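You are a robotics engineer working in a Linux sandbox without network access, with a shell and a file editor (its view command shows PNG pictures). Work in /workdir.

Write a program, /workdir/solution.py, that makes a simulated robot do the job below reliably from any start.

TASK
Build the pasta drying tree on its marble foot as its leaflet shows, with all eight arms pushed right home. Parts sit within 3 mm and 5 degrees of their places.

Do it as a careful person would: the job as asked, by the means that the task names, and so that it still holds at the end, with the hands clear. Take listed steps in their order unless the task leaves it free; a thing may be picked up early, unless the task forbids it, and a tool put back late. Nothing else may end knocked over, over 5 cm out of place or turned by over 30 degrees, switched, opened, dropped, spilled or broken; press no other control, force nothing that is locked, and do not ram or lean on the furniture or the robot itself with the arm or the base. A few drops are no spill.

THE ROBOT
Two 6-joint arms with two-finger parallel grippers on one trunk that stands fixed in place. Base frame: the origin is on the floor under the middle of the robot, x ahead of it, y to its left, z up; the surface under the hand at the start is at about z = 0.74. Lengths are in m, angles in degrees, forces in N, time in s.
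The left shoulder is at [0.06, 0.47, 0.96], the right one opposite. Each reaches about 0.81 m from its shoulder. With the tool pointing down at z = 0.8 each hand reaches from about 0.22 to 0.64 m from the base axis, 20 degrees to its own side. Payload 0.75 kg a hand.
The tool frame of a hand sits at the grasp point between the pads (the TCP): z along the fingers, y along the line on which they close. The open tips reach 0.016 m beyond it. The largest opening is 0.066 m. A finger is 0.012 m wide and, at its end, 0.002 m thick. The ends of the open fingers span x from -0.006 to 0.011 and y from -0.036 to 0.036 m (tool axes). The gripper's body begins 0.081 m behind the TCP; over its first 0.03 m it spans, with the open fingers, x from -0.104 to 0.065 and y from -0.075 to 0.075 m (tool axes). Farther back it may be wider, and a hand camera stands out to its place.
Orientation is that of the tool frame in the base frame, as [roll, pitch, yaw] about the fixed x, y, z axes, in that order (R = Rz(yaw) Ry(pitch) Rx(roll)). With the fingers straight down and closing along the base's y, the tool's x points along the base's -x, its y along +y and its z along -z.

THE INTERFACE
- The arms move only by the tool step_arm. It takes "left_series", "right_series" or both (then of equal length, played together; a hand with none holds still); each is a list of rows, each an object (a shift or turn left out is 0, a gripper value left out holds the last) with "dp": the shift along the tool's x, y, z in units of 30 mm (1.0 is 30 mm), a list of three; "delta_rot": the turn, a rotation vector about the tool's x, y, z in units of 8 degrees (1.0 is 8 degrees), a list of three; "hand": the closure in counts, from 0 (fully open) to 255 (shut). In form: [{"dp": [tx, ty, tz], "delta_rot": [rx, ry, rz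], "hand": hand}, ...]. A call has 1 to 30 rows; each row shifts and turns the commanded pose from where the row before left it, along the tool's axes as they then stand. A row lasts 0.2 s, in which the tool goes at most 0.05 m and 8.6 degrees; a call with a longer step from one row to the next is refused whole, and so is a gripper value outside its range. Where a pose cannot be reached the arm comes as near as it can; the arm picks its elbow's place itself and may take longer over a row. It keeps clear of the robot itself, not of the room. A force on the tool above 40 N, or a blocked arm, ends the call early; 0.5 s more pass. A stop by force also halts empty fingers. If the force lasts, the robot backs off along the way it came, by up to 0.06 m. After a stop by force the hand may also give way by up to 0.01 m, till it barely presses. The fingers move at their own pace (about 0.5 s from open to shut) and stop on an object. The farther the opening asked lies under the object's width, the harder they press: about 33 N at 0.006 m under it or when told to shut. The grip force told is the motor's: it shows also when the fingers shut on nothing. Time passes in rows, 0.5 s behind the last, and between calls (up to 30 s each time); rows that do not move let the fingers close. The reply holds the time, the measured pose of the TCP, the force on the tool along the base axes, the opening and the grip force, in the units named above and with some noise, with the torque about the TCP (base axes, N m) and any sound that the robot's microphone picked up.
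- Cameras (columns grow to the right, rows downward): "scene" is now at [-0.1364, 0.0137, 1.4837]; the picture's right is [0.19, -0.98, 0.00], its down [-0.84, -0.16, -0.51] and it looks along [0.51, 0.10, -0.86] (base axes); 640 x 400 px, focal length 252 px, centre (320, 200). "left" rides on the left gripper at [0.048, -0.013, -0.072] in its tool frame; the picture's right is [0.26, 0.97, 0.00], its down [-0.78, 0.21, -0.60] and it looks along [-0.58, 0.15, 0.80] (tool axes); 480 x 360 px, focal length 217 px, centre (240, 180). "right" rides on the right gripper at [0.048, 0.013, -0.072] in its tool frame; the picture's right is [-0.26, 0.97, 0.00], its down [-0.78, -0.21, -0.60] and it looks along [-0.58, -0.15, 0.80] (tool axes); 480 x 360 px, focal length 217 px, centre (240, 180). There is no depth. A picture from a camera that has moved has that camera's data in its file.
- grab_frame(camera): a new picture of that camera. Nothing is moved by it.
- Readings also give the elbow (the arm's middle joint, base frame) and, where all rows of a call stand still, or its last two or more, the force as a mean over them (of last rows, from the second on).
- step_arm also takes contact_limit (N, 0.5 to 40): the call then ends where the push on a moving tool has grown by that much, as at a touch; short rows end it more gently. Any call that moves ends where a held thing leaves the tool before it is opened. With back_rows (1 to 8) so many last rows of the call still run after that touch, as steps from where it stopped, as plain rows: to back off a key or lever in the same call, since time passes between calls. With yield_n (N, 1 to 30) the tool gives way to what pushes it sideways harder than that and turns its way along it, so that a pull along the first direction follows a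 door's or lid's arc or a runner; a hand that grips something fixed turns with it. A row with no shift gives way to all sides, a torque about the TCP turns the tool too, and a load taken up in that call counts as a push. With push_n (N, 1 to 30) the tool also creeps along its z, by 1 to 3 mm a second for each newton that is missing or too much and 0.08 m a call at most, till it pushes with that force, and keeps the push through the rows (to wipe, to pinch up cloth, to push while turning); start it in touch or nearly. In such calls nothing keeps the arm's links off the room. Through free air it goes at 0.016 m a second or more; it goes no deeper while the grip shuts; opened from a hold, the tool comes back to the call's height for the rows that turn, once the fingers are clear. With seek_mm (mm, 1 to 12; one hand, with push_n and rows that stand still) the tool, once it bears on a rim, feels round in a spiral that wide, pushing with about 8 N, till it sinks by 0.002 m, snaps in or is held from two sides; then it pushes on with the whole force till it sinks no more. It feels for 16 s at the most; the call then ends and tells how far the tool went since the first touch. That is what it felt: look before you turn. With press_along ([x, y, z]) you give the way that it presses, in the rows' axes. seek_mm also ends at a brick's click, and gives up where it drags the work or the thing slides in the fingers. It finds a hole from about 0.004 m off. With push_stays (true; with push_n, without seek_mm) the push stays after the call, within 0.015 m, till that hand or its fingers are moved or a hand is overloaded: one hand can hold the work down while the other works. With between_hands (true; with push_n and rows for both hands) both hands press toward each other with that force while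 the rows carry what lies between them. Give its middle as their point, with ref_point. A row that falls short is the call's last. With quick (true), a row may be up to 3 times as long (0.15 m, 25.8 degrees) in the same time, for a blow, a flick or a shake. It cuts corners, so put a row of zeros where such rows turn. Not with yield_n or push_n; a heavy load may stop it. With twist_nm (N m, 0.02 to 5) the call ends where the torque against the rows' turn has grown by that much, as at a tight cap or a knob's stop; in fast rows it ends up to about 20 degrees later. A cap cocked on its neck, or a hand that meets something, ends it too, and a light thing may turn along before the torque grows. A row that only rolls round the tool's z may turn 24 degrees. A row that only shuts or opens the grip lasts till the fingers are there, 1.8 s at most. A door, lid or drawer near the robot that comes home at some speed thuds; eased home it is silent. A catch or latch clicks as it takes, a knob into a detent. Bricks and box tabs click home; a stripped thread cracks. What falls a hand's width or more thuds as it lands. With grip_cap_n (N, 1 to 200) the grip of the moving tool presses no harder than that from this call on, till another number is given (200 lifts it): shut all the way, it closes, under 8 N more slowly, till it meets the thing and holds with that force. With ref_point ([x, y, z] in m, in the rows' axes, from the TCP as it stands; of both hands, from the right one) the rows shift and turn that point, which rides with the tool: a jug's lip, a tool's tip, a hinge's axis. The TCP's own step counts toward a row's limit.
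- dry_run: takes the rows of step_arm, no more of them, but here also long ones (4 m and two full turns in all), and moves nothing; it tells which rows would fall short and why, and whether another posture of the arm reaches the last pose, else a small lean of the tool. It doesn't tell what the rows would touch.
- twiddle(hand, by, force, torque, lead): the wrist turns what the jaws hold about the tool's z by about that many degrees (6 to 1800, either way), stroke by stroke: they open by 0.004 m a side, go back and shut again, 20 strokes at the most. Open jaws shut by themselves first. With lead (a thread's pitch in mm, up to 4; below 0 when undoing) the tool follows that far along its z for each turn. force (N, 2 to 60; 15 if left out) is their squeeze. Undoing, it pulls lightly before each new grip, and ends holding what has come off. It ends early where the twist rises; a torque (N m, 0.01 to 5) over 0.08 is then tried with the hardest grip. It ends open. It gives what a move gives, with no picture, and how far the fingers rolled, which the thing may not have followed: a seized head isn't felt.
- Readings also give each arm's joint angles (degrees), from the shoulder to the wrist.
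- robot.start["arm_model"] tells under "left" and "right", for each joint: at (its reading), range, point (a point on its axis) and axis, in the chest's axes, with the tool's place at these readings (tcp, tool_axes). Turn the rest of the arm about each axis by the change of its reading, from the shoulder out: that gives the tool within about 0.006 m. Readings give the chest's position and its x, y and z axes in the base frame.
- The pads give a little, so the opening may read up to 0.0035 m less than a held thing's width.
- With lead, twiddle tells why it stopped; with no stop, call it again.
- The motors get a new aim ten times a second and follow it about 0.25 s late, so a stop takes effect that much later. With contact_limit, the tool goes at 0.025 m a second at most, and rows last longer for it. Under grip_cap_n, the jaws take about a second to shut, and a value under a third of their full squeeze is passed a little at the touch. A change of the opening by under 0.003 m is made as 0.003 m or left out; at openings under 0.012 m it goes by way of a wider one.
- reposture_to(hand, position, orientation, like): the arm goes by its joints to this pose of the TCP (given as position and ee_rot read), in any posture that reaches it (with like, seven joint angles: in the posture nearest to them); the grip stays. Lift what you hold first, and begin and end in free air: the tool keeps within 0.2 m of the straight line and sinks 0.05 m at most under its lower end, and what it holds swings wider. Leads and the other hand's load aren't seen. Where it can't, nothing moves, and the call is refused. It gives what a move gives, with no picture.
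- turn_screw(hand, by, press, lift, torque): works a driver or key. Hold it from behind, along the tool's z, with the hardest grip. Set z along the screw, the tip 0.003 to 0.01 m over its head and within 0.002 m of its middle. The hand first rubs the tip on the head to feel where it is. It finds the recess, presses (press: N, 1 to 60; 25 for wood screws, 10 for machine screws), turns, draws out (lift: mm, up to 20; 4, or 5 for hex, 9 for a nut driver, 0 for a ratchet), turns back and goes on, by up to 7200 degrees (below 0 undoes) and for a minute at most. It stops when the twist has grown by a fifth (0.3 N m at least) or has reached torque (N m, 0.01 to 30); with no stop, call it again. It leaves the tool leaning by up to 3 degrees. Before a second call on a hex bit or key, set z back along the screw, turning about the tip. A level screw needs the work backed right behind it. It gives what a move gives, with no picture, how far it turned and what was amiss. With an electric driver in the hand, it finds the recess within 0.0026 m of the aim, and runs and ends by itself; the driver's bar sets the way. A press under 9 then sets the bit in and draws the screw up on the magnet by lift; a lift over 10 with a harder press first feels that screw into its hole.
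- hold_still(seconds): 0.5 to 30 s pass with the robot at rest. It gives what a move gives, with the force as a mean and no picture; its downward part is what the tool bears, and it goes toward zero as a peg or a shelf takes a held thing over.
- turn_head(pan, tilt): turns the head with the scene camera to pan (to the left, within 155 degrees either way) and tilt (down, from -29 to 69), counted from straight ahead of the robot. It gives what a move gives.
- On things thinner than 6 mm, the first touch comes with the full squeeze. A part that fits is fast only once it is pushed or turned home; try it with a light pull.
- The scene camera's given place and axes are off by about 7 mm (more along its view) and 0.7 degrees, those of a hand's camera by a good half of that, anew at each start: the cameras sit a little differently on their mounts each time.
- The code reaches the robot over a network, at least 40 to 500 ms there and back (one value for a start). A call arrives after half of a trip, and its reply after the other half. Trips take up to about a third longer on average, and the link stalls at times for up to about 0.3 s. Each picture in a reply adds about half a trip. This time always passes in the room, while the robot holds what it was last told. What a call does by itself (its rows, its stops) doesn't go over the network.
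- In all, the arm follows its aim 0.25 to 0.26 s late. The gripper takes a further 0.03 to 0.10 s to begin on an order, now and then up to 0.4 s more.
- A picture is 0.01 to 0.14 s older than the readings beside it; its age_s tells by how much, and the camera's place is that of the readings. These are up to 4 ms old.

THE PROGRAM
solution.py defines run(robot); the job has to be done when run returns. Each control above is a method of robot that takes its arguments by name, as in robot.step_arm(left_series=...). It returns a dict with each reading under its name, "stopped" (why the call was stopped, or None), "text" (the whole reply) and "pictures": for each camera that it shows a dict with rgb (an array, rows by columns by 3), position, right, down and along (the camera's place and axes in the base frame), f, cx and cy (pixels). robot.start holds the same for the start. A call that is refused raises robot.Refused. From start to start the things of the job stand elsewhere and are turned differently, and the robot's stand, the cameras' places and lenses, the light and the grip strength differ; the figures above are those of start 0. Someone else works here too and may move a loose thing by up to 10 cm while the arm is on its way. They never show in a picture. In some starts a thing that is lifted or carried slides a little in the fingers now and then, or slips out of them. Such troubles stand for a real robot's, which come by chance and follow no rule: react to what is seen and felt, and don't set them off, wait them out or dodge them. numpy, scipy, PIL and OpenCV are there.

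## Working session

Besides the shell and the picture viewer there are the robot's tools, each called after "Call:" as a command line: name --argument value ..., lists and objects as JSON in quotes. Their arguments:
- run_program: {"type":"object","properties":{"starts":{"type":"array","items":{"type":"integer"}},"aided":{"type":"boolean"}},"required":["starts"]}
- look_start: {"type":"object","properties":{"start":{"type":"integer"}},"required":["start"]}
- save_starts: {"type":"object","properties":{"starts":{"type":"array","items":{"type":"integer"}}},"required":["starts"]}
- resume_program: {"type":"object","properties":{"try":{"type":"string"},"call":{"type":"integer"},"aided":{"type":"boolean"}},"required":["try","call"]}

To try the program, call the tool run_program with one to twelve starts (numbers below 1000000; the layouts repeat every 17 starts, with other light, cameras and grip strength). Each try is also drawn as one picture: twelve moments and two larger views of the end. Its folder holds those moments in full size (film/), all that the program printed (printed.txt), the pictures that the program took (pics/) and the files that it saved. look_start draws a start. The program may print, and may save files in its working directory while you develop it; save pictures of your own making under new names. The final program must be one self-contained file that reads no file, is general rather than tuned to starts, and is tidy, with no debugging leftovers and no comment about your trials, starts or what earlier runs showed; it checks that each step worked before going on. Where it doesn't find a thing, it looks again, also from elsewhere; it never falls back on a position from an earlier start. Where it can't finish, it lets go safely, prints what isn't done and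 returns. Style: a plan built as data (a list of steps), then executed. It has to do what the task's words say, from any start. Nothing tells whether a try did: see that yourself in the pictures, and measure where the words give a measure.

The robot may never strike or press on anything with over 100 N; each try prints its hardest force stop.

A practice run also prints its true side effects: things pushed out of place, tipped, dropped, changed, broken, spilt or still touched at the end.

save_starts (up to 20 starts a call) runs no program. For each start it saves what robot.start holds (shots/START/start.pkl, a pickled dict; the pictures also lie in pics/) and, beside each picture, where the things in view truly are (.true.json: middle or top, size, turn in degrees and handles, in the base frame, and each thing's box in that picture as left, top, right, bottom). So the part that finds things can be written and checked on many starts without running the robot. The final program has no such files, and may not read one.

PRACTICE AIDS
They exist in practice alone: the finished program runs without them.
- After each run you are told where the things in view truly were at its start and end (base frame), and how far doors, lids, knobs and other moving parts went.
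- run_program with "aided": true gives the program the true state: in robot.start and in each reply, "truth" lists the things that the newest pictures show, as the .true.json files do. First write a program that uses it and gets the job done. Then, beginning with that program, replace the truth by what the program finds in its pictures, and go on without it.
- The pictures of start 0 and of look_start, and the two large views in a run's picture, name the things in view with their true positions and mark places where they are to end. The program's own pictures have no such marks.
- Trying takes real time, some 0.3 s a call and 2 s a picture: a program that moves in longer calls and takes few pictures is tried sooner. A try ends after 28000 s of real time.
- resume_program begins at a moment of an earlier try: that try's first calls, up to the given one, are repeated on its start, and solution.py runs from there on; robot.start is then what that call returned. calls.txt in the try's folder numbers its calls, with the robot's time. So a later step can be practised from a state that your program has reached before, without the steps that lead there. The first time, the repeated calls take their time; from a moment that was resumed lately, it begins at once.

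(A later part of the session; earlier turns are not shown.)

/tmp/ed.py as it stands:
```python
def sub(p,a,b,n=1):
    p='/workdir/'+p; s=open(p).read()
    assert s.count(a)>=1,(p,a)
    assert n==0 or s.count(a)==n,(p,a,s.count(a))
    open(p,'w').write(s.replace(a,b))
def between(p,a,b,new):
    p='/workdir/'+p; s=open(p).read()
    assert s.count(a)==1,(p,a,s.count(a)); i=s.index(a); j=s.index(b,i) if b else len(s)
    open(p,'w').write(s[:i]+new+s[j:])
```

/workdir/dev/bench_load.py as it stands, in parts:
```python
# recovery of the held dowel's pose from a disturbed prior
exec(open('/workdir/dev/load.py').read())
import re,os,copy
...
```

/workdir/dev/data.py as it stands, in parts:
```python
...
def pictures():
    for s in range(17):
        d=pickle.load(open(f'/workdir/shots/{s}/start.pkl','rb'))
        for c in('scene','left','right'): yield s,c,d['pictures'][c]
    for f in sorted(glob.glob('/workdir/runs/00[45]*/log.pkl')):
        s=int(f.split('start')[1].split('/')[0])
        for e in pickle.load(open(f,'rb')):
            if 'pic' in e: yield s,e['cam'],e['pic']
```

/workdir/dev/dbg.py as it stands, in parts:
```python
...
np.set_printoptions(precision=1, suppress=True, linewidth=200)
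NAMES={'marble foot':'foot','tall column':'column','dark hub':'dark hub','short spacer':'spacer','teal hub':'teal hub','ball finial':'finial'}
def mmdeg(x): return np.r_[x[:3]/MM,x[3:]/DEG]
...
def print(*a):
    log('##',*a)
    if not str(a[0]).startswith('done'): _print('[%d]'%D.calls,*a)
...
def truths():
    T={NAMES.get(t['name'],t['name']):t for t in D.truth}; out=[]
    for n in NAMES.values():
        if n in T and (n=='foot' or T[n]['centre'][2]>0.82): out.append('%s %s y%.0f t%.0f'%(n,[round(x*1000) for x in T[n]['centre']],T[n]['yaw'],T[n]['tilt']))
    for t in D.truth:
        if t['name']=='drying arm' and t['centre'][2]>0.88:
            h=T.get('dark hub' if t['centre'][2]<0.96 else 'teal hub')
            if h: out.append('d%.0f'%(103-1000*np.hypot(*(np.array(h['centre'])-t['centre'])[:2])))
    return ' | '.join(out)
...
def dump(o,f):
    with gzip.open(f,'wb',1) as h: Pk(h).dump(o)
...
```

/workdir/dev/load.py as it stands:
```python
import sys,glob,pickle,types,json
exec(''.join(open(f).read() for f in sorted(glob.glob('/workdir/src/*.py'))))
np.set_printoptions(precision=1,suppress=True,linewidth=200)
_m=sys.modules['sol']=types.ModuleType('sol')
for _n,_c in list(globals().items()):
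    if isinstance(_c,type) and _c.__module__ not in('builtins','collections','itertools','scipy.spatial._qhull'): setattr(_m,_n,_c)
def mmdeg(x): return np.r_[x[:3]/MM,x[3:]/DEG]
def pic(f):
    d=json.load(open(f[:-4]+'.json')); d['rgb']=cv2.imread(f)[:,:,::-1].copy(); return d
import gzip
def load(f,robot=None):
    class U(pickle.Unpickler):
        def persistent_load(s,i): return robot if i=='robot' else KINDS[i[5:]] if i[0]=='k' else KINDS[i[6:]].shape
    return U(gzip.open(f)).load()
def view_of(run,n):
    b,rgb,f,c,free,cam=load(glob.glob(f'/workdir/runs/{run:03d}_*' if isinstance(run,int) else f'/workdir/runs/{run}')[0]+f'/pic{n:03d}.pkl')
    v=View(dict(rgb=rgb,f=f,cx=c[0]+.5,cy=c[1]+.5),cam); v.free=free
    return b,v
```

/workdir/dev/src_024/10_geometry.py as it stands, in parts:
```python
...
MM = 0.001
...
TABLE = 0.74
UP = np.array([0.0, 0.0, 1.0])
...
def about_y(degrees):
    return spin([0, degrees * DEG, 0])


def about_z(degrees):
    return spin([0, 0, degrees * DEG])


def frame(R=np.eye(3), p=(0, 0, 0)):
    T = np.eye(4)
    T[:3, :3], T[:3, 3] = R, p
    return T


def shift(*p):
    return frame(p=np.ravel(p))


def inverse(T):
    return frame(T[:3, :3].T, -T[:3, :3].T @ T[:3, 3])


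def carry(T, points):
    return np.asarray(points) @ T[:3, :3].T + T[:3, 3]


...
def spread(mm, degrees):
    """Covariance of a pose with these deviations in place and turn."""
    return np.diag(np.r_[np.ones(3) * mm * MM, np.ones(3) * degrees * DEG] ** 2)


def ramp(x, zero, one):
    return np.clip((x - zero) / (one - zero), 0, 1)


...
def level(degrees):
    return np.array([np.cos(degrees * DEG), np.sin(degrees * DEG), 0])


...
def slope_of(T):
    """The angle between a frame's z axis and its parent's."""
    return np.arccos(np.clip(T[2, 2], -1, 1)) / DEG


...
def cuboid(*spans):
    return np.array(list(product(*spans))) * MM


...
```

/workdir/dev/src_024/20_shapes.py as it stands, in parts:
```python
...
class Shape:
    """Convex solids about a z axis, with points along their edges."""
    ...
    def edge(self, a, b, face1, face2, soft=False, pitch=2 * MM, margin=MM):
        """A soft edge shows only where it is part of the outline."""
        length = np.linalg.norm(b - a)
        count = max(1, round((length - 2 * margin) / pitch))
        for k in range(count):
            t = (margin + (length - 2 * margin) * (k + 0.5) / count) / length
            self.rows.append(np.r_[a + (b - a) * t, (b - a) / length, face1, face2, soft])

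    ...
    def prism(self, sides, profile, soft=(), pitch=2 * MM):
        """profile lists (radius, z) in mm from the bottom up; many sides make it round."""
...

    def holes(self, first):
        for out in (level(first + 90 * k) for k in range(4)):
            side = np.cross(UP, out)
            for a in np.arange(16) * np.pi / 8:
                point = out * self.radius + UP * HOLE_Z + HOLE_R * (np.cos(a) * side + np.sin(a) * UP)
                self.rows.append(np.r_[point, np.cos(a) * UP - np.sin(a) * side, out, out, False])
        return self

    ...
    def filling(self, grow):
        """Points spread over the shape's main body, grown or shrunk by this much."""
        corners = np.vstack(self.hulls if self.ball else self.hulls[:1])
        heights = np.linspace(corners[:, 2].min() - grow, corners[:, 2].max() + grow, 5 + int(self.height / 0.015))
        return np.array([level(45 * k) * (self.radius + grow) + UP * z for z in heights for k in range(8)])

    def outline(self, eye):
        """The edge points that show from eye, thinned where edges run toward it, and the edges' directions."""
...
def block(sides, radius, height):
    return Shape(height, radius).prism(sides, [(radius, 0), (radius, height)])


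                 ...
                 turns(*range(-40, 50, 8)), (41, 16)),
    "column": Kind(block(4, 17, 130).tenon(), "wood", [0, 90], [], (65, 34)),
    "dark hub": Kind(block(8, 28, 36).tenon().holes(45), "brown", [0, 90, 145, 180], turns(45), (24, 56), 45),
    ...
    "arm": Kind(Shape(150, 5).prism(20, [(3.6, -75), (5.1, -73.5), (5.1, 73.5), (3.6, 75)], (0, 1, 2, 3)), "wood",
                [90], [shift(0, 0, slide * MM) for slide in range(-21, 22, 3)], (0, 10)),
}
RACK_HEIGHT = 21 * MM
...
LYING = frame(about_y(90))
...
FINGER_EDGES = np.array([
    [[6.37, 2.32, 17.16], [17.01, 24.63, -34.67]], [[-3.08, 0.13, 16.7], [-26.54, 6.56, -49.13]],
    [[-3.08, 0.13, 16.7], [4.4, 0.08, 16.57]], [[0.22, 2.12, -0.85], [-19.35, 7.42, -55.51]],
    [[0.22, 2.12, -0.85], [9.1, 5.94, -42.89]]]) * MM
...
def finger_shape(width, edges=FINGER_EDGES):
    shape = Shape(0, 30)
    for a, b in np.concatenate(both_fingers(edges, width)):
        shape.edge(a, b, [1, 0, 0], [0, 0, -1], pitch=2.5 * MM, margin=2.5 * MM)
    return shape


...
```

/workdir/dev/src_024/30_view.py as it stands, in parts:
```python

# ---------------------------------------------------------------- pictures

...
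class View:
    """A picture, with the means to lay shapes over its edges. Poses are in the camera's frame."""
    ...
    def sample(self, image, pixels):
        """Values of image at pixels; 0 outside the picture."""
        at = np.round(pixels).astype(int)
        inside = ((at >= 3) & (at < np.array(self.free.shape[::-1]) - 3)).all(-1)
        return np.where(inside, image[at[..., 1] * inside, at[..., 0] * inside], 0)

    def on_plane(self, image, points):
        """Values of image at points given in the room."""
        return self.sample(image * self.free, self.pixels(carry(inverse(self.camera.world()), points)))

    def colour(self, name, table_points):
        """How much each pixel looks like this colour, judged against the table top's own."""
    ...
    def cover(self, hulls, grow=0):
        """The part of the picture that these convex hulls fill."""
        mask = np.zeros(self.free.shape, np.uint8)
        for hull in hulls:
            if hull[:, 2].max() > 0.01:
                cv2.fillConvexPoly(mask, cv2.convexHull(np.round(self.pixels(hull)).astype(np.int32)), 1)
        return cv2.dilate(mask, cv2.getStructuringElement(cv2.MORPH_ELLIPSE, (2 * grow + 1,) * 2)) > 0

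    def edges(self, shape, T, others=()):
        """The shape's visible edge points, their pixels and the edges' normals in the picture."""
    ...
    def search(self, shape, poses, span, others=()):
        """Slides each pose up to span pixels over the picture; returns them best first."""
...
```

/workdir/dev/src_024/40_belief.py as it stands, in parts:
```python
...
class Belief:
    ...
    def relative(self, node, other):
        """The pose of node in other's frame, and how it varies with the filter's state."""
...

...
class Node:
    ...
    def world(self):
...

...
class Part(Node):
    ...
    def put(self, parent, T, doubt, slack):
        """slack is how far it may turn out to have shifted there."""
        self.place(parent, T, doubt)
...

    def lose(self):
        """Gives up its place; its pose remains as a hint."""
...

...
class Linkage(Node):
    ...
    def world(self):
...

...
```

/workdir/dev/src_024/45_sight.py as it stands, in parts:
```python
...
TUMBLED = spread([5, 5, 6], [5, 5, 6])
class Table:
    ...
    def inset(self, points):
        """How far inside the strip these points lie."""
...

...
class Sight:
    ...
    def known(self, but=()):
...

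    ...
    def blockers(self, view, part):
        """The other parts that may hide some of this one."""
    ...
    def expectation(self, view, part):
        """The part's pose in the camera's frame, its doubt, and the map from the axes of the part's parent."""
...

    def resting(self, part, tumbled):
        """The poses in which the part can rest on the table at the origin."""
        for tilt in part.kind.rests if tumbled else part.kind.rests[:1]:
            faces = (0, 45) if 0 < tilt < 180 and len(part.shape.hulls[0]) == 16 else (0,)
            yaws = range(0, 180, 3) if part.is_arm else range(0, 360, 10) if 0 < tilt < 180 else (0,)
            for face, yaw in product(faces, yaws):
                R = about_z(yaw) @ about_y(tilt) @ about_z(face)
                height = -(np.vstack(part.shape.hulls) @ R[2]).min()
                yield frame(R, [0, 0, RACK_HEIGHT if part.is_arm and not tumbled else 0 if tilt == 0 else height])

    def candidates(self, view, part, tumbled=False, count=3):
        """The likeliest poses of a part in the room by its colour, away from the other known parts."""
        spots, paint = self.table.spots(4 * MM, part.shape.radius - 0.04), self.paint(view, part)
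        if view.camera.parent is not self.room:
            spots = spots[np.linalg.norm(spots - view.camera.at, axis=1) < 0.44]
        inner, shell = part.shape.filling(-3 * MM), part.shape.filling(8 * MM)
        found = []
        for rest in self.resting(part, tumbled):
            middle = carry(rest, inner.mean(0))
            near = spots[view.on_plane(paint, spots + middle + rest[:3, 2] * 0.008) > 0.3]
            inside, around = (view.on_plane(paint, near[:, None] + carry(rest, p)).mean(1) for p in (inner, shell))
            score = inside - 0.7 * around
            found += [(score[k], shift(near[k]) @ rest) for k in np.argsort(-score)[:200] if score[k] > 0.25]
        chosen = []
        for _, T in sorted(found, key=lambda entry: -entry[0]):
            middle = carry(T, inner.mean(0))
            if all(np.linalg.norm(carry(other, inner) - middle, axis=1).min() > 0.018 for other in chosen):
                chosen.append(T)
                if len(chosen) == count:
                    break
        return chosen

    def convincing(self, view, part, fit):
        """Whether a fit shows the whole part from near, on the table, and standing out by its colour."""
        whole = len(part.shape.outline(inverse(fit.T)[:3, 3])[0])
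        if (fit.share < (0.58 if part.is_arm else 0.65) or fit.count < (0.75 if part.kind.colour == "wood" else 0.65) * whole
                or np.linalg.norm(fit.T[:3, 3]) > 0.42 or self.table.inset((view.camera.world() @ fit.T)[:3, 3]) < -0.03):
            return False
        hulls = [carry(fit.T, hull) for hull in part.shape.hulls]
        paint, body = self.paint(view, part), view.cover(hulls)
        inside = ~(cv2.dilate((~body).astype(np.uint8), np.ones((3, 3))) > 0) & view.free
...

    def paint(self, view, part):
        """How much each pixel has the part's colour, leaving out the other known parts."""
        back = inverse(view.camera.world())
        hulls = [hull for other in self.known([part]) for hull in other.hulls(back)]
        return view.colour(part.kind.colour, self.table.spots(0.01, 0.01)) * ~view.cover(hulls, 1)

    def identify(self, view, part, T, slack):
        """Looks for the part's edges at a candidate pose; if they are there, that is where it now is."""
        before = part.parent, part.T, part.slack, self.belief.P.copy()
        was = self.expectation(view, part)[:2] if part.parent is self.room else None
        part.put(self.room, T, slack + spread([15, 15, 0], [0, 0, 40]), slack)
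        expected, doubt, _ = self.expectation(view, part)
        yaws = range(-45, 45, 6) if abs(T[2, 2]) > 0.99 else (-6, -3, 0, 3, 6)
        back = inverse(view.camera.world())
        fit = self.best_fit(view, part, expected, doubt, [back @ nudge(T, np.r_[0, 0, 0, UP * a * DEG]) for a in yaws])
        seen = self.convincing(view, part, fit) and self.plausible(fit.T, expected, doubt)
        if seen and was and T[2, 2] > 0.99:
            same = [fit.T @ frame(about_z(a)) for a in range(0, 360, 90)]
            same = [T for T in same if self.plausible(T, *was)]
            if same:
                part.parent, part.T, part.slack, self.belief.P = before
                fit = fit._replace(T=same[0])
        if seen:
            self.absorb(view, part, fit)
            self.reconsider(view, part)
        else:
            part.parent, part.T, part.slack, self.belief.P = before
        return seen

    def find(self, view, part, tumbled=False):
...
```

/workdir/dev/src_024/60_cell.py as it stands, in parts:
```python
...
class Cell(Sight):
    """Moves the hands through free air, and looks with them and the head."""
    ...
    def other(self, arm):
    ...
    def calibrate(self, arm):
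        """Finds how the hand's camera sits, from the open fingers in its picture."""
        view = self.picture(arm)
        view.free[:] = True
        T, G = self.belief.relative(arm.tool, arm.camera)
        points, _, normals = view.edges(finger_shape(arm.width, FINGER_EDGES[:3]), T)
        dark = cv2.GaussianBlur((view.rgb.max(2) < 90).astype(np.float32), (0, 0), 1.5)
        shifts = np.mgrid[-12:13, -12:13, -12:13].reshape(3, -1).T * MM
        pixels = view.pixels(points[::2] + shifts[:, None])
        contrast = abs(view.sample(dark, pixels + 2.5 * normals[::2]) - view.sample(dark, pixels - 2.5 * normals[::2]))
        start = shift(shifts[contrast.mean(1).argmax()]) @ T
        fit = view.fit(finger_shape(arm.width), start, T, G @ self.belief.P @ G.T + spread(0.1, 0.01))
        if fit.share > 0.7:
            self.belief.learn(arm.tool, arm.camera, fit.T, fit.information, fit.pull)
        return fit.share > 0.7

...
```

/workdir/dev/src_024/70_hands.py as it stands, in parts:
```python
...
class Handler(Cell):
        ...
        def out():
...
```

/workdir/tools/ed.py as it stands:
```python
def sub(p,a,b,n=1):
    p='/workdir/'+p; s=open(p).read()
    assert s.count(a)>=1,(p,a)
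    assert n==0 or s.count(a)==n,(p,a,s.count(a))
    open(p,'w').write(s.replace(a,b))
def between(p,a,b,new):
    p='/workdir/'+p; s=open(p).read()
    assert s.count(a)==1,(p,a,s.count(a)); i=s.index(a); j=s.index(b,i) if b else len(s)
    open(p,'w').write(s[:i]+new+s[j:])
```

```bash
cd /workdir && ls runs/026_start65 | head -40; python - <<'E'
import cv2,numpy as np,glob
ims=[cv2.imread(f'shots/{s}/pics/000_left.png') for s in (65,142,133)]
fs=sorted(glob.glob('runs/026_start65/pics/*left.png'))
print(len(fs))
ims+= [cv2.imread(fs[k]) for k in (1,4,6)]
cv2.imwrite('/tmp/m.png',np.vstack([np.hstack(ims[:3]),np.hstack(ims[3:])]))
E
cat runs/026_start65/log.txt | cut -c1-150 | head -40
```

```text
calls.txt
film
film.png
fit001.jpg
fit002.jpg
fit003.jpg
fit004.jpg
fit005.jpg
fit006.jpg
fit007.jpg
fit008.jpg
fit009.jpg
fit010.jpg
fit011.jpg
fit012.jpg
fit013.jpg
fit014.jpg
fit015.jpg
fit016.jpg
fit017.jpg
fit018.jpg
log.txt
pic001.pkl
pic002.pkl
pic003.pkl
pic004.pkl
pic005.pkl
pic006.pkl
pic007.pkl
pic008.pkl
pic009.pkl
pic010.pkl
pic011.pkl
pic012.pkl
pic013.pkl
pic014.pkl
pic015.pkl
pic016.pkl
pic017.pkl
pic018.pkl
14
[2 2s]  pic 1 left
[2 2s]   calibrate left False [ 48.  -13.  -72.5]
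[4 3s]  pic 2 left
[4 3s]   calibrate left False [ 48.  -13.  -72.5]
[6 4s]  pic 3 left
[6 4s]   calibrate left False [ 48.  -13.  -72.5]
[9 7s]  pic 4 right
[9 7s]   calibrate right True [ 46.4  14.5 -70.2]
[12 10s]  pic 5 scene
[12 10s]    settle travel right [ 4.2  0.4 -3.3  0.2  0.8 -0. ]
[13 15s]    settle travel left [-1.4  0.8  0.5 -0.1 -0.   0.1]
[14 15s]  pic 6 left
[14 15s]      ident foot OK 0.81/124 [542.6  53.9 740. ]
[14 15s]      ident spacer OK 0.94/196 [586.4 259.7 740. ]
[14 15s]      ident teal hub NO 0.90/69 [473.2 195.6 739.8]
[14 15s]      ident teal hub NO 0.90/69 [473.2 195.6 739.8]
[14 15s]      ident teal hub NO 0.90/69 [473.2 195.6 739.9]
[14 15s]      ident arm 1 NO 0.70/135 [ 457.4 -188.6  761.1]
[14 15s]    settle travel right [ 3.   0.2 -4.1  0.3  1.  -0.1]
[15 19s]    settle travel left [-0.1 -0.2 -1.  -0.  -0.  -0.1]
[16 19s]  pic 7 left
[16 19s]      track spacer OK 0.84/186 [ 5.3 -0.2  1.4  0.2 -0.3 -0.2]
[16 19s]      ident column NO 0.79/150 [457.6 290.8 739. ]
[16 19s]      ident column NO 0.66/213 [509.8 486.2 774.5]
[16 19s]      ident dark hub OK 0.82/232 [573.4 353.9 740. ]
[16 19s]      ident finial OK 0.85/91 [368.5 297.9 740. ]
[16 19s]    settle travel right [ 2.5  0.2 -4.3  0.3  1.1 -0.1]
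[17 25s]    settle travel left [ 0.8 -0.3 -0.3  0.   0.1  0. ]
[18 25s]  pic 8 left
[18 25s]      track dark hub OK 0.92/225 [ 0.6 -1.3 -0.7 -0.   0.2 -0.1]
[18 25s]      track spacer OK 0.77/166 0.80/166 [ 0.3 -0.2  0.3 -0.1 -0.1 -0.1]
[18 25s]      track finial OK 0.90/58 [-0.4  0.1  0.6 -0.   0.1  0.1]
[18 25s]      ident teal hub OK 0.91/228 [476.3 197.2 740. ]
[18 25s]      ident arm 1 NO 0.95/94 [513.4 496.8 761.2]
[18 25s]    settle travel right [ 1.8  0.2 -4.2  0.3  1.1 -0.1]
[19 33s]    settle travel left [ 1.9  0.3  0.1 -0.1 -0.2  0. ]
[20 33s]  pic 9 left
[20 33s]      track foot NO 0.52/125 0.50/125 [539.9  52.1 740. ]
[20 33s]      track dark hub OK 0.81/165 [ 0.2  1.2 -0.1  0.2  0.   0. ]
[20 33s]      track spacer OK 0.85/179 [ 0.3 -0.   0.2  0.  -0.1  0.2]
```

View /tmp/m.png

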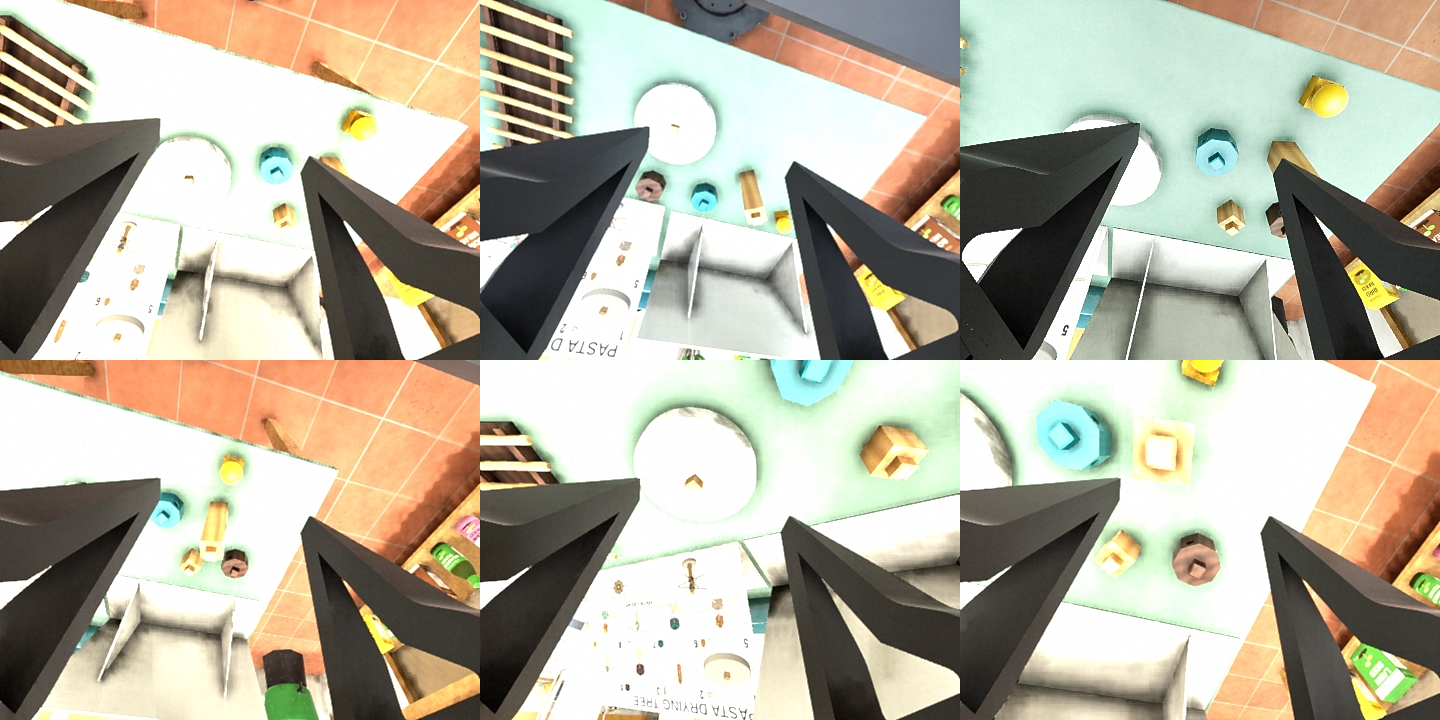

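```bash
cd /workdir && cat > /tmp/cal.py <<'E'
exec(open('/workdir/dev/load.py').read())
class R:
    Refused=Exception
def variants(rgb):
    v=rgb.max(2).astype(np.float32)
    yield (v<90).astype(np.float32)
    yield ramp(v,0.7*np.percentile(v,75),0.4*np.percentile(v,75)).astype(np.float32)
    yield (v<0.6*np.percentile(v,75)).astype(np.float32)
def cal(b,arm,picture,dark):
    view=View(picture,arm.camera)
    T, G = b.belief.relative(arm.tool, arm.camera)
    points, _, normals = view.edges(finger_shape(arm.width, FINGER_EDGES[:3]), T)
    dark = cv2.GaussianBlur(dark, (0, 0), 1.5)
    shifts = np.mgrid[-12:13, -12:13, -12:13].reshape(3, -1).T * MM
    pixels = view.pixels(points[::2] + shifts[:, None])
    contrast = abs(view.sample(dark, pixels + 2.5 * normals[::2]) - view.sample(dark, pixels - 2.5 * normals[::2]))
    start = shift(shifts[contrast.mean(1).argmax()]) @ T
    fit = view.fit(finger_shape(arm.width), start, T, G @ b.belief.P @ G.T + spread(0.1, 0.01))
    return fit.share, inverse(fit.T)[:3,3]/MM
tot=np.zeros(3)
for s in [65,*range(17),*range(100,199)]:
    r=R(); r.start=pickle.load(open(f'/workdir/shots/{s}/start.pkl','rb')); b=Cell(r)
    for arm in b.arms:
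        p=r.start['pictures'][arm.side]
        res=[cal(b,arm,p,d) for d in variants(p['rgb'])]
        tot+=[x[0]>0.7 for x in res]
        if min(x[0] for x in res)<0.78 or np.ptp([x[1] for x in res],axis=0).max()>0.7: print(s,arm.side,' '.join('%.2f %s'%x for x in res))
print(tot)
E
python /tmp/cal.py
```

```text
65 left 0.47 [ 42.9  -6.8 -70.1] 0.95 [ 46.8  -9.7 -69.5] 0.95 [ 46.8  -9.7 -69.5]
[233. 234. 234.]
```

```bash
cd /workdir && python - <<'E'
import sys; sys.path.insert(0,'tools')
from ed import *
sub('src/60_cell.py','''        dark = cv2.GaussianBlur((view.rgb.max(2) < 90).astype(np.float32), (0, 0), 1.5)
''','''        light = view.rgb.max(2)
        dark = cv2.GaussianBlur((light < 0.6 * np.percentile(light, 75)).astype(np.float32), (0, 0), 1.5)
''')
E
grep -h CASE runs/026_start5[12]/log.txt | cut -c1-330 | head -8; python - <<'E'
import glob,json
for f in sorted(glob.glob('/workdir/runs/026*/log.txt')):
    seen={}
    for l in open(f):
        if 'CASE' in l:
            n,name,t=json.loads(l.split('CASE')[1]); seen.setdefault(name,[]).append((n,t))
    print(f[-15:-8],' | '.join('%s %s'%(k,(lambda t:'z%.0f t%.0f'%(t['centre'][2]*1000,t['tilt']) if t else None)(next((t for n,t in v[::-1] if t),None))) for k,v in seen.items()))
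E
```

```text
[38 88s] CASE [12, "column", {"name": "tall column", "centre": [0.344, 0.363, 0.813], "size": [0.034, 0.034, 0.145], "yaw": -177.0, "tilt": 0, "foot_top_z": [0.74, 0.885]}]
[40 91s] CASE [13, "column", {"name": "tall column", "centre": [0.344, 0.363, 0.813], "size": [0.034, 0.034, 0.145], "yaw": -177.0, "tilt": 0, "foot_top_z": [0.74, 0.885]}]
[42 95s] CASE [14, "column", {"name": "tall column", "centre": [0.344, 0.363, 0.813], "size": [0.034, 0.034, 0.145], "yaw": -177.0, "tilt": 0, "foot_top_z": [0.74, 0.885]}]
[58 126s] CASE [17, "spacer", {"name": "short spacer", "centre": [0.441, 0.24, 0.767], "size": [0.034, 0.034, 0.055], "yaw": 164.0, "tilt": 0, "foot_top_z": [0.74, 0.795]}]
[60 129s] CASE [18, "spacer", {"name": "short spacer", "centre": [0.441, 0.24, 0.767], "size": [0.034, 0.034, 0.055], "yaw": 164.0, "tilt": 0, "foot_top_z": [0.74, 0.795]}]
[62 133s] CASE [19, "spacer", {"name": "short spacer", "centre": [0.441, 0.24, 0.767], "size": [0.034, 0.034, 0.055], "yaw": 164.0, "tilt": 0, "foot_top_z": [0.74, 0.795]}]
[76 162s] CASE [22, "finial", {"name": "ball finial", "centre": [0.536, 0.298, 0.766], "size": [0.036, 0.036, 0.053], "yaw": -151.0, "tilt": 0, "foot_top_z": [0.74, 0.793]}]
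[78 166s] CASE [23, "finial", {"name": "ball finial", "centre": [0.536, 0.298, 0.766], "size": [0.036, 0.036, 0.053], "yaw": -151.0, "tilt": 0, "foot_top_z": [0.74, 0.793]}]
start51 column z813 t0 | spacer z767 t0 | finial z766 t0 | dark hub z765 t0 | arm 5 z756 t81 | arm 3 z756 t81 | arm 6 z756 t81 | arm 2 z761 t90
start52 teal hub z28 t90 | spacer z767 t0 | dark hub z765 t0 | column z757 t90 | finial z18 t89 | arm 7 z761 t90 | arm 6 z761 t90
start53 column z783 t90 | teal hub z765 t0 | spacer z767 t0 | finial z758 t89 | arm 6 z762 t76 | arm 5 z762 t76 | arm 8 z759 t101
start54 spacer z757 t90 | finial z766 t0 | teal hub z768 t90 | column z757 t90 | arm 1 z759 t79 | arm 7 z759 t79 | arm 8 z759 t79 | arm 2 z761 t90
start55 finial z758 t89 | dark hub z765 t0 | column z812 t0 | arm 2 z761 t90 | arm 8 z761 t90 | arm 5 z761 t90 | arm 1 z765 t102
start56 dark hub z765 t0 | spacer z767 t0 | teal hub z765 t0 | finial z766 t0 | arm 4 z767 t94 | arm 3 z767 t94
start57 dark hub z765 t145 | column z813 t0 | finial z766 t0 | teal hub z768 t90 | arm 8 z764 t75 | arm 4 z758 t79 | arm 1 z763 t76 | arm 2 z764 t75
start58 dark hub z765 t0 | finial z758 t89 | teal hub z765 t0 | spacer z767 t0 | column z812 t0 | arm 4 z755 t82 | arm 6 z755 t82 | arm 1 z755 t82 | arm 3 z762 t87
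start59 finial z766 t0 | teal hub z28 t90 | spacer z767 t0 | column z812 t0 | arm 4 z761 t90 | arm 6 z768 t92 | arm 1 z761 t90 | arm 3 z757 t80
start61 finial z766 t0 | dark hub z765 t0 | column z813 t0 | teal hub z768 t90 | spacer z767 t0 | arm 1 z761 t90 | arm 8 z763 t104
start63 column z757 t90 | finial z766 t0 | dark hub z765 t0 | spacer z767 t0 | teal hub z765 t0 | arm 3 z763 t75 | arm 5 z764 t75 | arm 2 z759 t79 | arm 1 z761 t77
start65 
```

```bash
cd /workdir && for r in 022_start4 023_start13 023_start16 023_start2 025_start42; do echo == $r; grep -E "GRASPED|slipped|DROPPED|SET DOWN" runs/$r/log.txt | grep -B2 "slipped" | cut -c1-120; done; grep -h -B3 -A3 "left the\|leaves\|slip" runs/023_start16/log.txt | grep TEXT | cut -c1-300
```

```text
== 022_start4
[294 723s]   GRASPED right arm 6 w 8.6 tilt 25 [-0.1  0.  -0.6 -0.   0.1  0. ] q [   8.   32.  107.   39.   41. -105.]
[333 804s]   GRASPED left spacer w 33.1 tilt 35 [ 0.1  0.  -0.3  0.1 -0.1 -0. ] q [  0.  25. 129. -78.  30. 132.]
[336 810s] ## trouble (put the spacer on the dark hub): the spacer slipped from the left hand
== 023_start13
[269 544s]   GRASPED right arm 2 w 8.9 tilt 35 [-0.3  0.   1.4 -0.  -0.3 -0. ] q [  20.   34.  110.   63.   34. -110.]
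[306 607s]   GRASPED left spacer w 33.1 tilt 25 [ 1.8 -0.1  1.2 -0.2  0.2  0.1] q [-25.  21. 131. -55.  26. 113.]
[308 610s] ## trouble (put the spacer on the dark hub): the spacer slipped from the left hand
== 023_start16
[318 662s]   GRASPED left spacer w 33.0 tilt 35 [ 0.7 -0.  -0.6 -0.  -0.  -0. ] q [ -62.   37.  102.   31.   67. -142.]
[345 706s]   GRASPED left teal hub w 55.4 tilt 25 [ 2.6  0.1 -0.   0.2  0.1 -0.2] q [ -48.   16.  141.   64.   26. -123.
[348 711s] ## trouble (put the teal hub on the spacer): the teal hub slipped from the left hand
== 023_start2
[187 396s]   GRASPED left dark hub w 55.7 tilt 40 [-1.2  0.   0.5 -0.  -0.1 -0. ] q [-57.  25.  90.  42.  51. -86.]
[199 432s]   GRASPED right arm 7 w 8.8 tilt 15 [ 1.1 -0.   0.1 -0.   0.2 -0. ] q [ 47.  30. 109.  13.  28. -35.]
[202 439s] ## trouble (push arm 2 of 4 home in the dark hub): the arm 7 slipped from the right hand
--
[345 748s]   GRASPED left spacer w 33.3 tilt 25 [ 0.1  0.  -4.   0.   0.1 -0. ] q [  2.  38.  97. -35.  53. 113.]
[370 792s]   GRASPED left teal hub w 55.7 tilt 35 [ 1.4 -0.1 -0.5 -0.1 -0.1  0.1] q [ -6.  47.  81. -46.  57. 108.]
[373 798s] ## trouble (put the teal hub on the spacer): the teal hub slipped from the left hand
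== 025_start42
[30 71s]   SET DOWN teal hub [410. 160. 740.]
[31 74s]   DROPPED teal hub 0 [492.4  45.8 850.5]
[33 76s] ## trouble (make room for the tree): the teal hub slipped in the left hand
--
[64 131s]   SET DOWN spacer [430. 320. 740.]
[84 171s]   GRASPED right foot w 16.0 tilt 35 [-0.9  0.   0.   0.   0.1 -0. ] q [ 59.  50.  71. -26.  80. 135.]
[87 177s] ## trouble (bring the foot within reach): the foot slipped in the right hand
--
[114 241s]   GRASPED left column w 33.1 tilt 35 [-0.8 -0.  -0.  -0.1 -0.2  0. ] q [ -35.   45.   75.   37.   73. -123.]
[116 245s]   DROPPED column 0 [510.6 251.  838.4]
[118 248s] ## trouble (put the column on the foot): the column slipped in the left hand
--
[345 711s]   GRASPED right arm 1 w 8.7 tilt 35 [ 0.8  0.  -0.2 -0.   0.   0.1] q [  -5.   29.  120.   54.   45. -133.]
[347 717s]   DROPPED arm 1 10 [ 350.2 -261.9  831.8]
[349 719s] ## trouble (push arm 4 of 4 home in the dark hub): the arm 1 slipped in the right hand
[347 710s]    TEXT step_arm ['stopped in row 5 (left hand): the held thing left the tool; the commanded pose is now the measured one']
```

```bash
cd /workdir && cat > dev/bench_tumble.py <<'E'
exec(open('/workdir/dev/load.py').read())
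import time,multiprocessing as mp
TN={'column':'tall column','spacer':'short spacer','finial':'ball finial','foot':'marble foot'}
def cases(pat='026*'):
    for f in sorted(glob.glob('/workdir/runs/%s/log.txt'%pat)):
        for l in open(f):
            if 'CASE' in l:
                n,name,t=json.loads(l.split('CASE')[1]); yield f.split('/')[-2],n,name,t
def middle(p):
    z=np.vstack(p.shape.hulls)[:,2]; return carry(p.world(),UP*(z.min()+z.max())/2)
def one(c):
    run,n,name,t=c
    b,v=view_of(run,n); p=b.parts[name]
    tn='drying arm' if p.is_arm else TN.get(name,name)
    truth=[x for x in json.load(open(f'/workdir/runs/{run}/truth{n:03d}.json')) if x['name']==tn]
    t0=time.process_time()
    ok=FIND(b,v,p)
    dt=time.process_time()-t0
    vis=0
    if t and t['centre'][2]>0.7:
        vis=float(v.on_plane(np.ones(v.free.shape),np.array(t['centre'])+cuboid(*[(-15,0,15)]*3)).mean())
    px=v.pixels(carry(inverse(v.camera.world()),np.array(t['centre']))) if t else np.array([240,180])
    im=cv2.resize(v.rgb[:,:,::-1],None,fx=2,fy=2,interpolation=cv2.INTER_CUBIC)
    res='none'; info=''
    if ok:
        T=inverse(v.camera.world())@p.world()
        for q in v.edges(p.shape,T,b.blockers(v,p))[1]: cv2.circle(im,tuple(int(x) for x in np.round((q+.5)*2-.5)),1,(0,0,255),-1)
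        px=v.pixels(T[:3,3])
        x=min(truth,key=lambda x:np.linalg.norm(middle(p)-x['centre']),default=None)
        if x is None: res='wrong'
        else:
            e=(middle(p)-x['centre'])/MM; s=slope_of(p.world()); dtilt=s-x['tilt']
            if p.is_arm: dtilt=abs(s-90)-abs(x['tilt']-90)
            res='ok' if np.linalg.norm(e)<(20 if p.is_arm else 13) and abs(dtilt)<(14 if p.is_arm else 10) else 'wrong'; info='%s dt %.0f'%(e,dtilt); t=x
    c0=np.clip((px*2).astype(int),[180,180],[780,540]); im=im[c0[1]-180:c0[1]+180,c0[0]-180:c0[0]+180][::-1,::-1].copy()
    cv2.putText(im,f'{run[-2:]} {n} {name} {res}',(4,16),0,0.55,(255,0,0),2)
    cv2.imwrite(f'/tmp/bt/{run[-2:]}_{n}.png',im)
    return run,n,name,res,vis,'z%.0f t%.0f'%(t['centre'][2]*1000,t['tilt']) if t else '',info,dt
def FIND(b,v,p): return b.find(v,p,True)
if __name__=='__main__':
    import os; os.makedirs('/tmp/bt',exist_ok=True); cv2.setNumThreads(1)
    which=sys.argv[1]
    C=[c for c in cases() if c[3] and c[3]['centre'][2]>0.7 and (which=='all' or (which=='arm')==c[2].startswith('arm')) and (len(sys.argv)<3 or f'{c[0][-2:]}_{c[1]}' in sys.argv[2:])]
    with mp.Pool(2) as P: R=P.map(one,C,1)
    for r in R:
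        if r[3]=='wrong' or r[3]=='none' and r[4]>0.7 or len(sys.argv)>2: print(r[0][-2:],*r[1:4],'vis %.1f'%r[4],*r[5:7])
    print(Counter((r[3],r[4]>0.7,r[5].endswith(' t0')) for r in R),'cpu %.1f'%np.mean([r[7] for r in R]))
E
cat > tools/bt.py <<'E'
import sys,cv2,numpy as np
ims=[cv2.resize(cv2.imread(f'/tmp/bt/{a}.png'),(300,300),interpolation=cv2.INTER_AREA) for a in sys.argv[1:]]
while len(ims)%5: ims.append(ims[0]*0)
cv2.imwrite('/tmp/m.png',np.vstack([np.hstack(ims[i:i+5]) for i in range(0,len(ims),5)]))
E
export OMP_NUM_THREADS=1 OPENBLAS_NUM_THREADS=1; time python dev/bench_tumble.py small
```

```text
51 17 spacer wrong vis 1.0 z767 t0 [6.7 7.4 0.5] dt 179
51 18 spacer wrong vis 1.0 z767 t0 [7.5 6.9 0.7] dt 178
51 28 dark hub wrong vis 1.0 z765 t0 [5.  1.2 1.6] dt 156
51 29 dark hub none vis 1.0 z765 t0 
52 19 spacer wrong vis 1.0 z767 t0 [-0.1 -0.6  0.6] dt 179
52 20 spacer wrong vis 1.0 z767 t0 [ 0.  -1.6  0.6] dt 179
52 29 column wrong vis 1.0 z757 t90 [-0.5 13.1  0. ] dt 0
53 12 column none vis 0.9 z783 t90 
53 13 column none vis 1.0 z783 t90 
53 14 column none vis 1.0 z783 t90 
53 18 teal hub none vis 1.0 z765 t0 
53 19 teal hub none vis 1.0 z765 t0 
53 20 teal hub wrong vis 1.0 z765 t0 [-6.5 11.   5.5] dt 145
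53 23 spacer wrong vis 1.0 z767 t0 [-5.1 -0.5  0.5] dt 180
53 24 spacer wrong vis 1.0 z767 t0 [-7.5  2.1  0.5] dt 180
53 25 spacer wrong vis 1.0 z767 t0 [1.5 1.6 0.5] dt 180
53 28 finial none vis 1.0 z758 t89 
54 12 spacer wrong vis 1.0 z757 t90 [-11.4  -6.   15.4] dt 86
54 13 spacer none vis 1.0 z757 t90 
54 14 spacer wrong vis 1.0 z757 t90 [-0.6  5.2 10.5] dt 90
54 22 teal hub wrong vis 0.8 z768 t90 [-1.  -4.7 -3.3] dt 55
54 23 teal hub none vis 1.0 z768 t90 
54 24 teal hub none vis 1.0 z768 t90 
54 27 column none vis 1.0 z757 t90 
54 28 column wrong vis 1.0 z757 t90 [ -4.1 -18.8   0. ] dt 0
54 29 column none vis 1.0 z757 t90 
55 13 finial none vis 1.0 z758 t89 
55 18 dark hub none vis 1.0 z765 t0 
55 20 dark hub none vis 1.0 z765 t0 
55 24 column none vis 1.0 z815 t7 
56 15 dark hub wrong vis 1.0 z765 t0 [19.7 -1.7  0.5] dt 0
56 16 dark hub wrong vis 1.0 z765 t0 [19.4 -0.7  0.5] dt 177
56 17 dark hub wrong vis 1.0 z765 t0 [21.3 -2.9  0.5] dt 0
56 20 spacer wrong vis 1.0 z767 t0 [16.4 -4.7  0.5] dt 177
56 21 spacer wrong vis 1.0 z767 t0 [15.8 -1.6  0.5] dt 180
56 22 spacer wrong vis 1.0 z767 t0 [17.1 -4.   0.5] dt 179
56 25 teal hub wrong vis 1.0 z765 t0 [15.8 -5.3  0.5] dt 0
56 26 teal hub wrong vis 1.0 z765 t0 [16.3 -4.3  0.5] dt 0
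56 27 teal hub wrong vis 1.0 z765 t0 [14.9 -4.9  0.5] dt 0
57 13 dark hub wrong vis 1.0 z765 t145 [-14.8   9.   16.2] dt 3
57 14 dark hub none vis 1.0 z765 t145 
57 19 column none vis 1.0 z813 t0 
57 24 finial none vis 1.0 z766 t0 
57 30 teal hub none vis 1.0 z768 t90 
57 31 teal hub wrong vis 1.0 z768 t90 [-1.2 -4.8 -1.8] dt 55
57 32 teal hub none vis 1.0 z768 t90 
58 17 finial wrong vis 1.0 z758 t89 [ 7.4  6.3 10.2] dt -84
58 18 finial wrong vis 1.0 z758 t89 [ 5.6  5.2 10.2] dt -81
58 26 spacer wrong vis 1.0 z767 t0 [ 1.1 -0.6  0.5] dt 179
58 28 spacer wrong vis 1.0 z767 t0 [-3.7  1.5  0.5] dt 180
59 21 spacer wrong vis 1.0 z767 t0 [-0.5  6.7  0.6] dt 179
59 22 spacer wrong vis 1.0 z767 t0 [-13.2  10.9   0.5] dt 180
59 23 spacer wrong vis 1.0 z767 t0 [0.1 6.8 0.5] dt 180
61 17 dark hub wrong vis 1.0 z765 t0 [ 2.5 -5.5  2.3] dt 157
61 18 dark hub wrong vis 1.0 z765 t0 [ 6.8 -5.6  1. ] dt 144
61 19 dark hub wrong vis 1.0 z765 t0 [ 6.1 -4.3 -0.3] dt 145
61 22 column none vis 1.0 z813 t0 
61 23 column none vis 1.0 z813 t0 
61 24 column none vis 1.0 z813 t0 
61 27 teal hub none vis 0.9 z768 t90 
61 28 teal hub none vis 1.0 z768 t90 
61 29 teal hub none vis 1.0 z768 t90 
61 32 spacer wrong vis 1.0 z767 t0 [1.3 4.4 0.5] dt 180
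61 33 spacer wrong vis 1.0 z767 t0 [2.9 1.  0.6] dt 175
61 34 spacer wrong vis 1.0 z767 t0 [6.2 2.7 0.5] dt 179
63 25 column wrong vis 1.0 z757 t90 [13.9 -9.4  0. ] dt 0
63 33 dark hub wrong vis 1.0 z765 t0 [-2.3 -3.8  3. ] dt 152
63 34 dark hub none vis 1.0 z765 t0 
63 35 dark hub wrong vis 1.0 z765 t0 [-3.8  0.9  1.1] dt 155
63 38 spacer wrong vis 1.0 z767 t0 [ 1.9 -1.6  0.5] dt 178
63 39 spacer wrong vis 1.0 z767 t0 [ 1.6 -2.   0.5] dt 180
63 40 spacer wrong vis 1.0 z767 t0 [ 2.5 -2.4  0.6] dt 177
63 43 teal hub wrong vis 1.0 z765 t0 [-1.   5.5  1.2] dt 146
63 44 teal hub none vis 1.0 z765 t0 
63 45 teal hub wrong vis 1.0 z765 t0 [-0.4  9.9 -0.3] dt 145
Counter({('ok', True, True): 46, ('wrong', True, True): 36, ('none', True, False): 17, ('none', True, True): 12, ('wrong', True, False): 10, ('ok', True, False): 7, ('none', False, False): 3, ('none', False, True): 1}) cpu 0.6
real	0m40.917s
user	1m18.956s
sys	0m0.918s
```

```bash
cd /workdir && python - <<'E'
import sys; sys.path.insert(0,'tools')
from ed import *
between('src/45_sight.py','    def resting(self, part, tumbled):','    def paint(self, view, part):','''    def resting(self, part, tumbled):
        """The poses in which the part can rest at the origin: as it was laid out, or on anything after a fall."""
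        if not tumbled:
            return [frame(about_z(yaw), UP * RACK_HEIGHT) @ LYING for yaw in range(0, 180, 3)] if part.is_arm else [np.eye(4)]
        corners, poses = np.vstack(part.shape.hulls), []
        for tilt, lift in product(part.kind.rests, (0, 0.024)):
            faces = (0, 45) if 0 < tilt < 180 and part.kind.first_hole is not None else (0,)
            period = 90 if tilt % 180 == 0 else 180 if part.is_arm and tilt == 90 else 360
            for face, yaw in product(faces, np.arange(0, period, min(10, 0.5 / part.shape.height))):
                R = about_z(yaw) @ about_y(tilt) @ about_z(face)
                poses.append(frame(R, UP * (lift - (corners @ R[2]).min())))
        return poses

    def candidates(self, view, part, tumbled=False, count=3):
        """The likeliest sites of a part by its colour, away from the other known parts; for each, its poses there."""
        spots, paint = self.table.spots(4 * MM, part.shape.radius - 0.04), self.paint(view, part)
        if view.camera.parent is not self.room:
            spots = spots[np.linalg.norm(spots - view.camera.at, axis=1) < 0.44]
        inner, shell = part.shape.filling(-3 * MM), part.shape.filling(8 * MM)
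        paint, back, found = np.nan_to_num(paint) * view.free, inverse(view.camera.world()), []
        rests = self.resting(part, tumbled)

        def painted(points):
            return view.sample(paint, view.pixels(carry(back, points)))

        for n, rest in enumerate(rests):
            middle = carry(rest, inner.mean(0))
            near = spots[painted(spots + middle + rest[:3, 2] * 0.008) > 0.3]
            inside, around = (painted(near[:, None] + carry(rest, points)).mean(1) for points in (inner, shell))
            found.append(np.c_[inside - 0.7 * around, np.full(len(near), n), near, view.pixels(carry(back, near + middle))])
        found = np.vstack(found)
        found = found[np.argsort(-found[:, 0])[:(found[:, 0] > 0.25).sum()]]
        while count and len(found):
            best = shift(found[0, 2:5]) @ rests[int(found[0, 1])]
            here = view.sample(view.cover([carry(back @ best, part.shape.filling(0.012))]), found[:, 5:]) > 0
            here[0] = True
            site, found, count = found[here], found[~here], count - 1
            site = site[np.sort(np.unique(site[:, 1], return_index=True)[1])]
            yield [shift(row[2:5]) @ rests[int(row[1])] for row in site[:300]]

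    def contrast(self, view, part, T):
        """How much more the part's colour shows inside its outline than around it."""
        hulls = [carry(T, hull) for hull in part.shape.hulls]
        paint, body = self.paint(view, part), view.cover(hulls)
        valid = view.free & ~np.isnan(paint)
        inside = ~(cv2.dilate((~body).astype(np.uint8), np.ones((3, 3))) > 0) & valid
        around = view.cover(hulls, 5) & ~view.cover(hulls, 2) & valid
        return paint[inside].mean() - paint[around].mean() if inside.any() and around.any() else 0

    def convincing(self, view, part, fit):
        """Whether a fit shows the whole part from near, on the table, and standing out by its colour."""
        whole, wooden = len(part.shape.outline(inverse(fit.T)[:3, 3])[0]), part.kind.colour == "wood"
        return (fit.share >= (0.58 if part.is_arm else 0.65) and fit.count >= (0.75 if wooden else 0.65) * whole
                and np.linalg.norm(fit.T[:3, 3]) < 0.42 and self.table.inset((view.camera.world() @ fit.T)[:3, 3]) > -0.03
                and self.contrast(view, part, fit.T) > (0.7 if wooden else 0.5))

''')
between('src/45_sight.py','    def paint(self, view, part):','    def identify(','''    def paint(self, view, part):
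        """How much each pixel has the part's colour; NaN on the other known parts."""
        back = inverse(view.camera.world())
        hulls = [hull for other in self.known([part]) for hull in other.hulls(back)]
        return np.where(view.cover(hulls, 1), np.nan, view.colour(part.kind.colour, self.table.spots(0.01, 0.01)))

''')
sub('src/20_shapes.py','''    def holes(self, first):''','''    def socket(self):
        corners = [level(45 + 90 * k) * 8.3 * MM * 2 ** 0.5 for k in range(5)]
        for a, b in zip(corners, corners[1:]):
            self.edge(a, b, -UP, -UP)
        return self

    def holes(self, first):''')
sub('src/20_shapes.py','''    return Shape(height, radius).prism(sides, [(radius, 0), (radius, height)])''','''    return Shape(height, radius).prism(sides, [(radius, 0), (radius, height)]).socket()''')
sub('src/20_shapes.py','''"wood", [0, 90], [], (65, 34))''','''"wood", [0, 79, 90, 101], [], (65, 34))''')
sub('src/20_shapes.py','''                [90], [shift''','''                [77, 90], [shift''')
E
cat > /tmp/collect.py <<'E'
import sys; sys.argv=sys.argv[:1]
src=open('/workdir/dev/bench_tumble.py').read().split("if __name__")[0]; exec(src)
def col(c):
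    run,n,name,t=c
    b,v=view_of(run,n); p=b.parts[name]
    tn='drying arm' if p.is_arm else TN.get(name,name)
    truth=[x for x in json.load(open(f'/workdir/runs/{run}/truth{n:03d}.json')) if x['name']==tn]
    t0=time.process_time(); out=[]; back=inverse(v.camera.world())
    z=np.vstack(p.shape.hulls)[:,2]; mid=UP*(z.min()+z.max())/2
    for k,poses in enumerate(b.candidates(v,p,True)):
        p.put(b.room,poses[0],spread([15,15,8],[7,7,15]),TUMBLED)
        _,doubt,_=b.expectation(v,p); others=b.blockers(v,p)
        for rank,T in enumerate(v.search(p.shape,[back@T for T in poses],8,others)[:24]):
            f=v.fit(p.shape,T,T,doubt,others)
            if f.count==0: continue
            W=v.camera.world()@f.T; m=carry(W,mid); x=min(truth,key=lambda x:np.linalg.norm(m-x['centre']))
            s=slope_of(W); dtilt=abs(s-90)-abs(x['tilt']-90) if p.is_arm else s-x['tilt']
            out.append(dict(site=k,rank=rank,share=f.share,count=f.count,whole=len(p.shape.outline(inverse(f.T)[:3,3])[0]),contrast=b.contrast(v,p,f.T),e=(m-x['centre'])/MM,dt=dtilt,tilt=s,T=f.T,low=(carry(W,p.skin)[:,2].min()-TABLE)/MM,truth=x,n=len(poses)))
        p.lose()
    vis=float(v.on_plane(np.ones(v.free.shape),np.array(t['centre'])+cuboid(*[(-15,0,15)]*3)).mean())
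    return c,vis,out,time.process_time()-t0
cv2.setNumThreads(1)
C=[c for c in cases() if c[3] and c[3]['centre'][2]>0.7]
with mp.Pool(2) as P: R=P.map(col,C,1)
pickle.dump(R,open('/tmp/hyp.pkl','wb')); print(np.mean([r[3] for r in R]))
E
export OMP_NUM_THREADS=1 OPENBLAS_NUM_THREADS=1; time python /tmp/collect.py
```

```text
3.0915233665226327
real	6m23.158s
user	12m31.152s
sys	0m3.004s
```

```bash
cd /workdir && cat > /tmp/an.py <<'E'
import pickle,numpy as np
from collections import Counter
np.set_printoptions(precision=0,suppress=True,linewidth=200)
R=pickle.load(open('/tmp/hyp.pkl','rb'))
def good(c,h):
    arm=c[2].startswith('arm'); e=h['e']-(np.array([17,-3,0]) if c[0].endswith('56') else 0)
    return np.linalg.norm(e)<(22 if arm else 15) and abs(h['dt'])<(14 if arm else 12)
def conv(c,h):
    arm=c[2].startswith('arm'); w=arm or c[2] in('column','spacer')
    return h['share']>=(0.58 if arm else 0.65) and h['count']>=(0.75 if w else 0.65)*h['whole'] and h['contrast']>(0.7 if w else 0.5)
S={'merit':lambda h:h['count']*(h['share']-0.4),'share':lambda h:h['share'],'m6':lambda h:h['count']*(h['share']-0.6),
 's+c':lambda h:h['share']+h['contrast'],'s+c/2':lambda h:h['share']+h['contrast']/2,'m*c':lambda h:h['count']*(h['share']-0.4)*h['contrast'],'m6*c':lambda h:h['count']*(h['share']-0.6)*h['contrast'],
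 'm5*c2':lambda h:h['count']*(h['share']-0.5)*max(h['contrast'],0)**2}
if __name__=='__main__':
  for arm in (0,1):
    for top in (6,12,24):
      for k,f in S.items():
        r=Counter()
        for c,vis,H,_ in R:
            if c[2].startswith('arm')!=arm or vis<0.7: continue
            res='none'
            for site in range(3):
                hs=[h for h in H if h['site']==site and h['rank']<top]
                if not hs: continue
                h=max(hs,key=f)
                if conv(c,h): res='ok' if good(c,h) else 'wrong'; break
            r[res]+=1
        print(arm,top,k,r['ok'],r['wrong'],r['none'],end=' | ')
      print()
E
python /tmp/an.py
```

```text
0 6 merit 115 8 5 | 0 6 share 110 11 7 | 0 6 m6 113 9 6 | 0 6 s+c 111 12 5 | 0 6 s+c/2 111 11 6 | 0 6 m*c 115 8 5 | 0 6 m6*c 114 9 5 | 0 6 m5*c2 115 8 5 | 
0 12 merit 112 11 5 | 0 12 share 108 13 7 | 0 12 m6 111 12 5 | 0 12 s+c 109 14 5 | 0 12 s+c/2 110 13 5 | 0 12 m*c 112 11 5 | 0 12 m6*c 111 12 5 | 0 12 m5*c2 112 11 5 | 
0 24 merit 112 11 5 | 0 24 share 109 12 7 | 0 24 m6 112 11 5 | 0 24 s+c 110 13 5 | 0 24 s+c/2 111 12 5 | 0 24 m*c 113 10 5 | 0 24 m6*c 113 10 5 | 0 24 m5*c2 113 10 5 | 
1 6 merit 61 14 26 | 1 6 share 58 12 31 | 1 6 m6 61 12 28 | 1 6 s+c 54 13 34 | 1 6 s+c/2 54 13 34 | 1 6 m*c 61 14 26 | 1 6 m6*c 61 13 27 | 1 6 m5*c2 60 14 27 | 
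1 12 merit 63 13 25 | 1 12 share 58 12 31 | 1 12 m6 62 12 27 | 1 12 s+c 54 13 34 | 1 12 s+c/2 54 13 34 | 1 12 m*c 61 14 26 | 1 12 m6*c 62 12 27 | 1 12 m5*c2 61 13 27 | 
1 24 merit 65 12 24 | 1 24 share 59 11 31 | 1 24 m6 64 11 26 | 1 24 s+c 54 13 34 | 1 24 s+c/2 54 13 34 | 1 24 m*c 62 14 25 | 1 24 m6*c 63 12 26 | 1 24 m5*c2 62 13 26 | 
```

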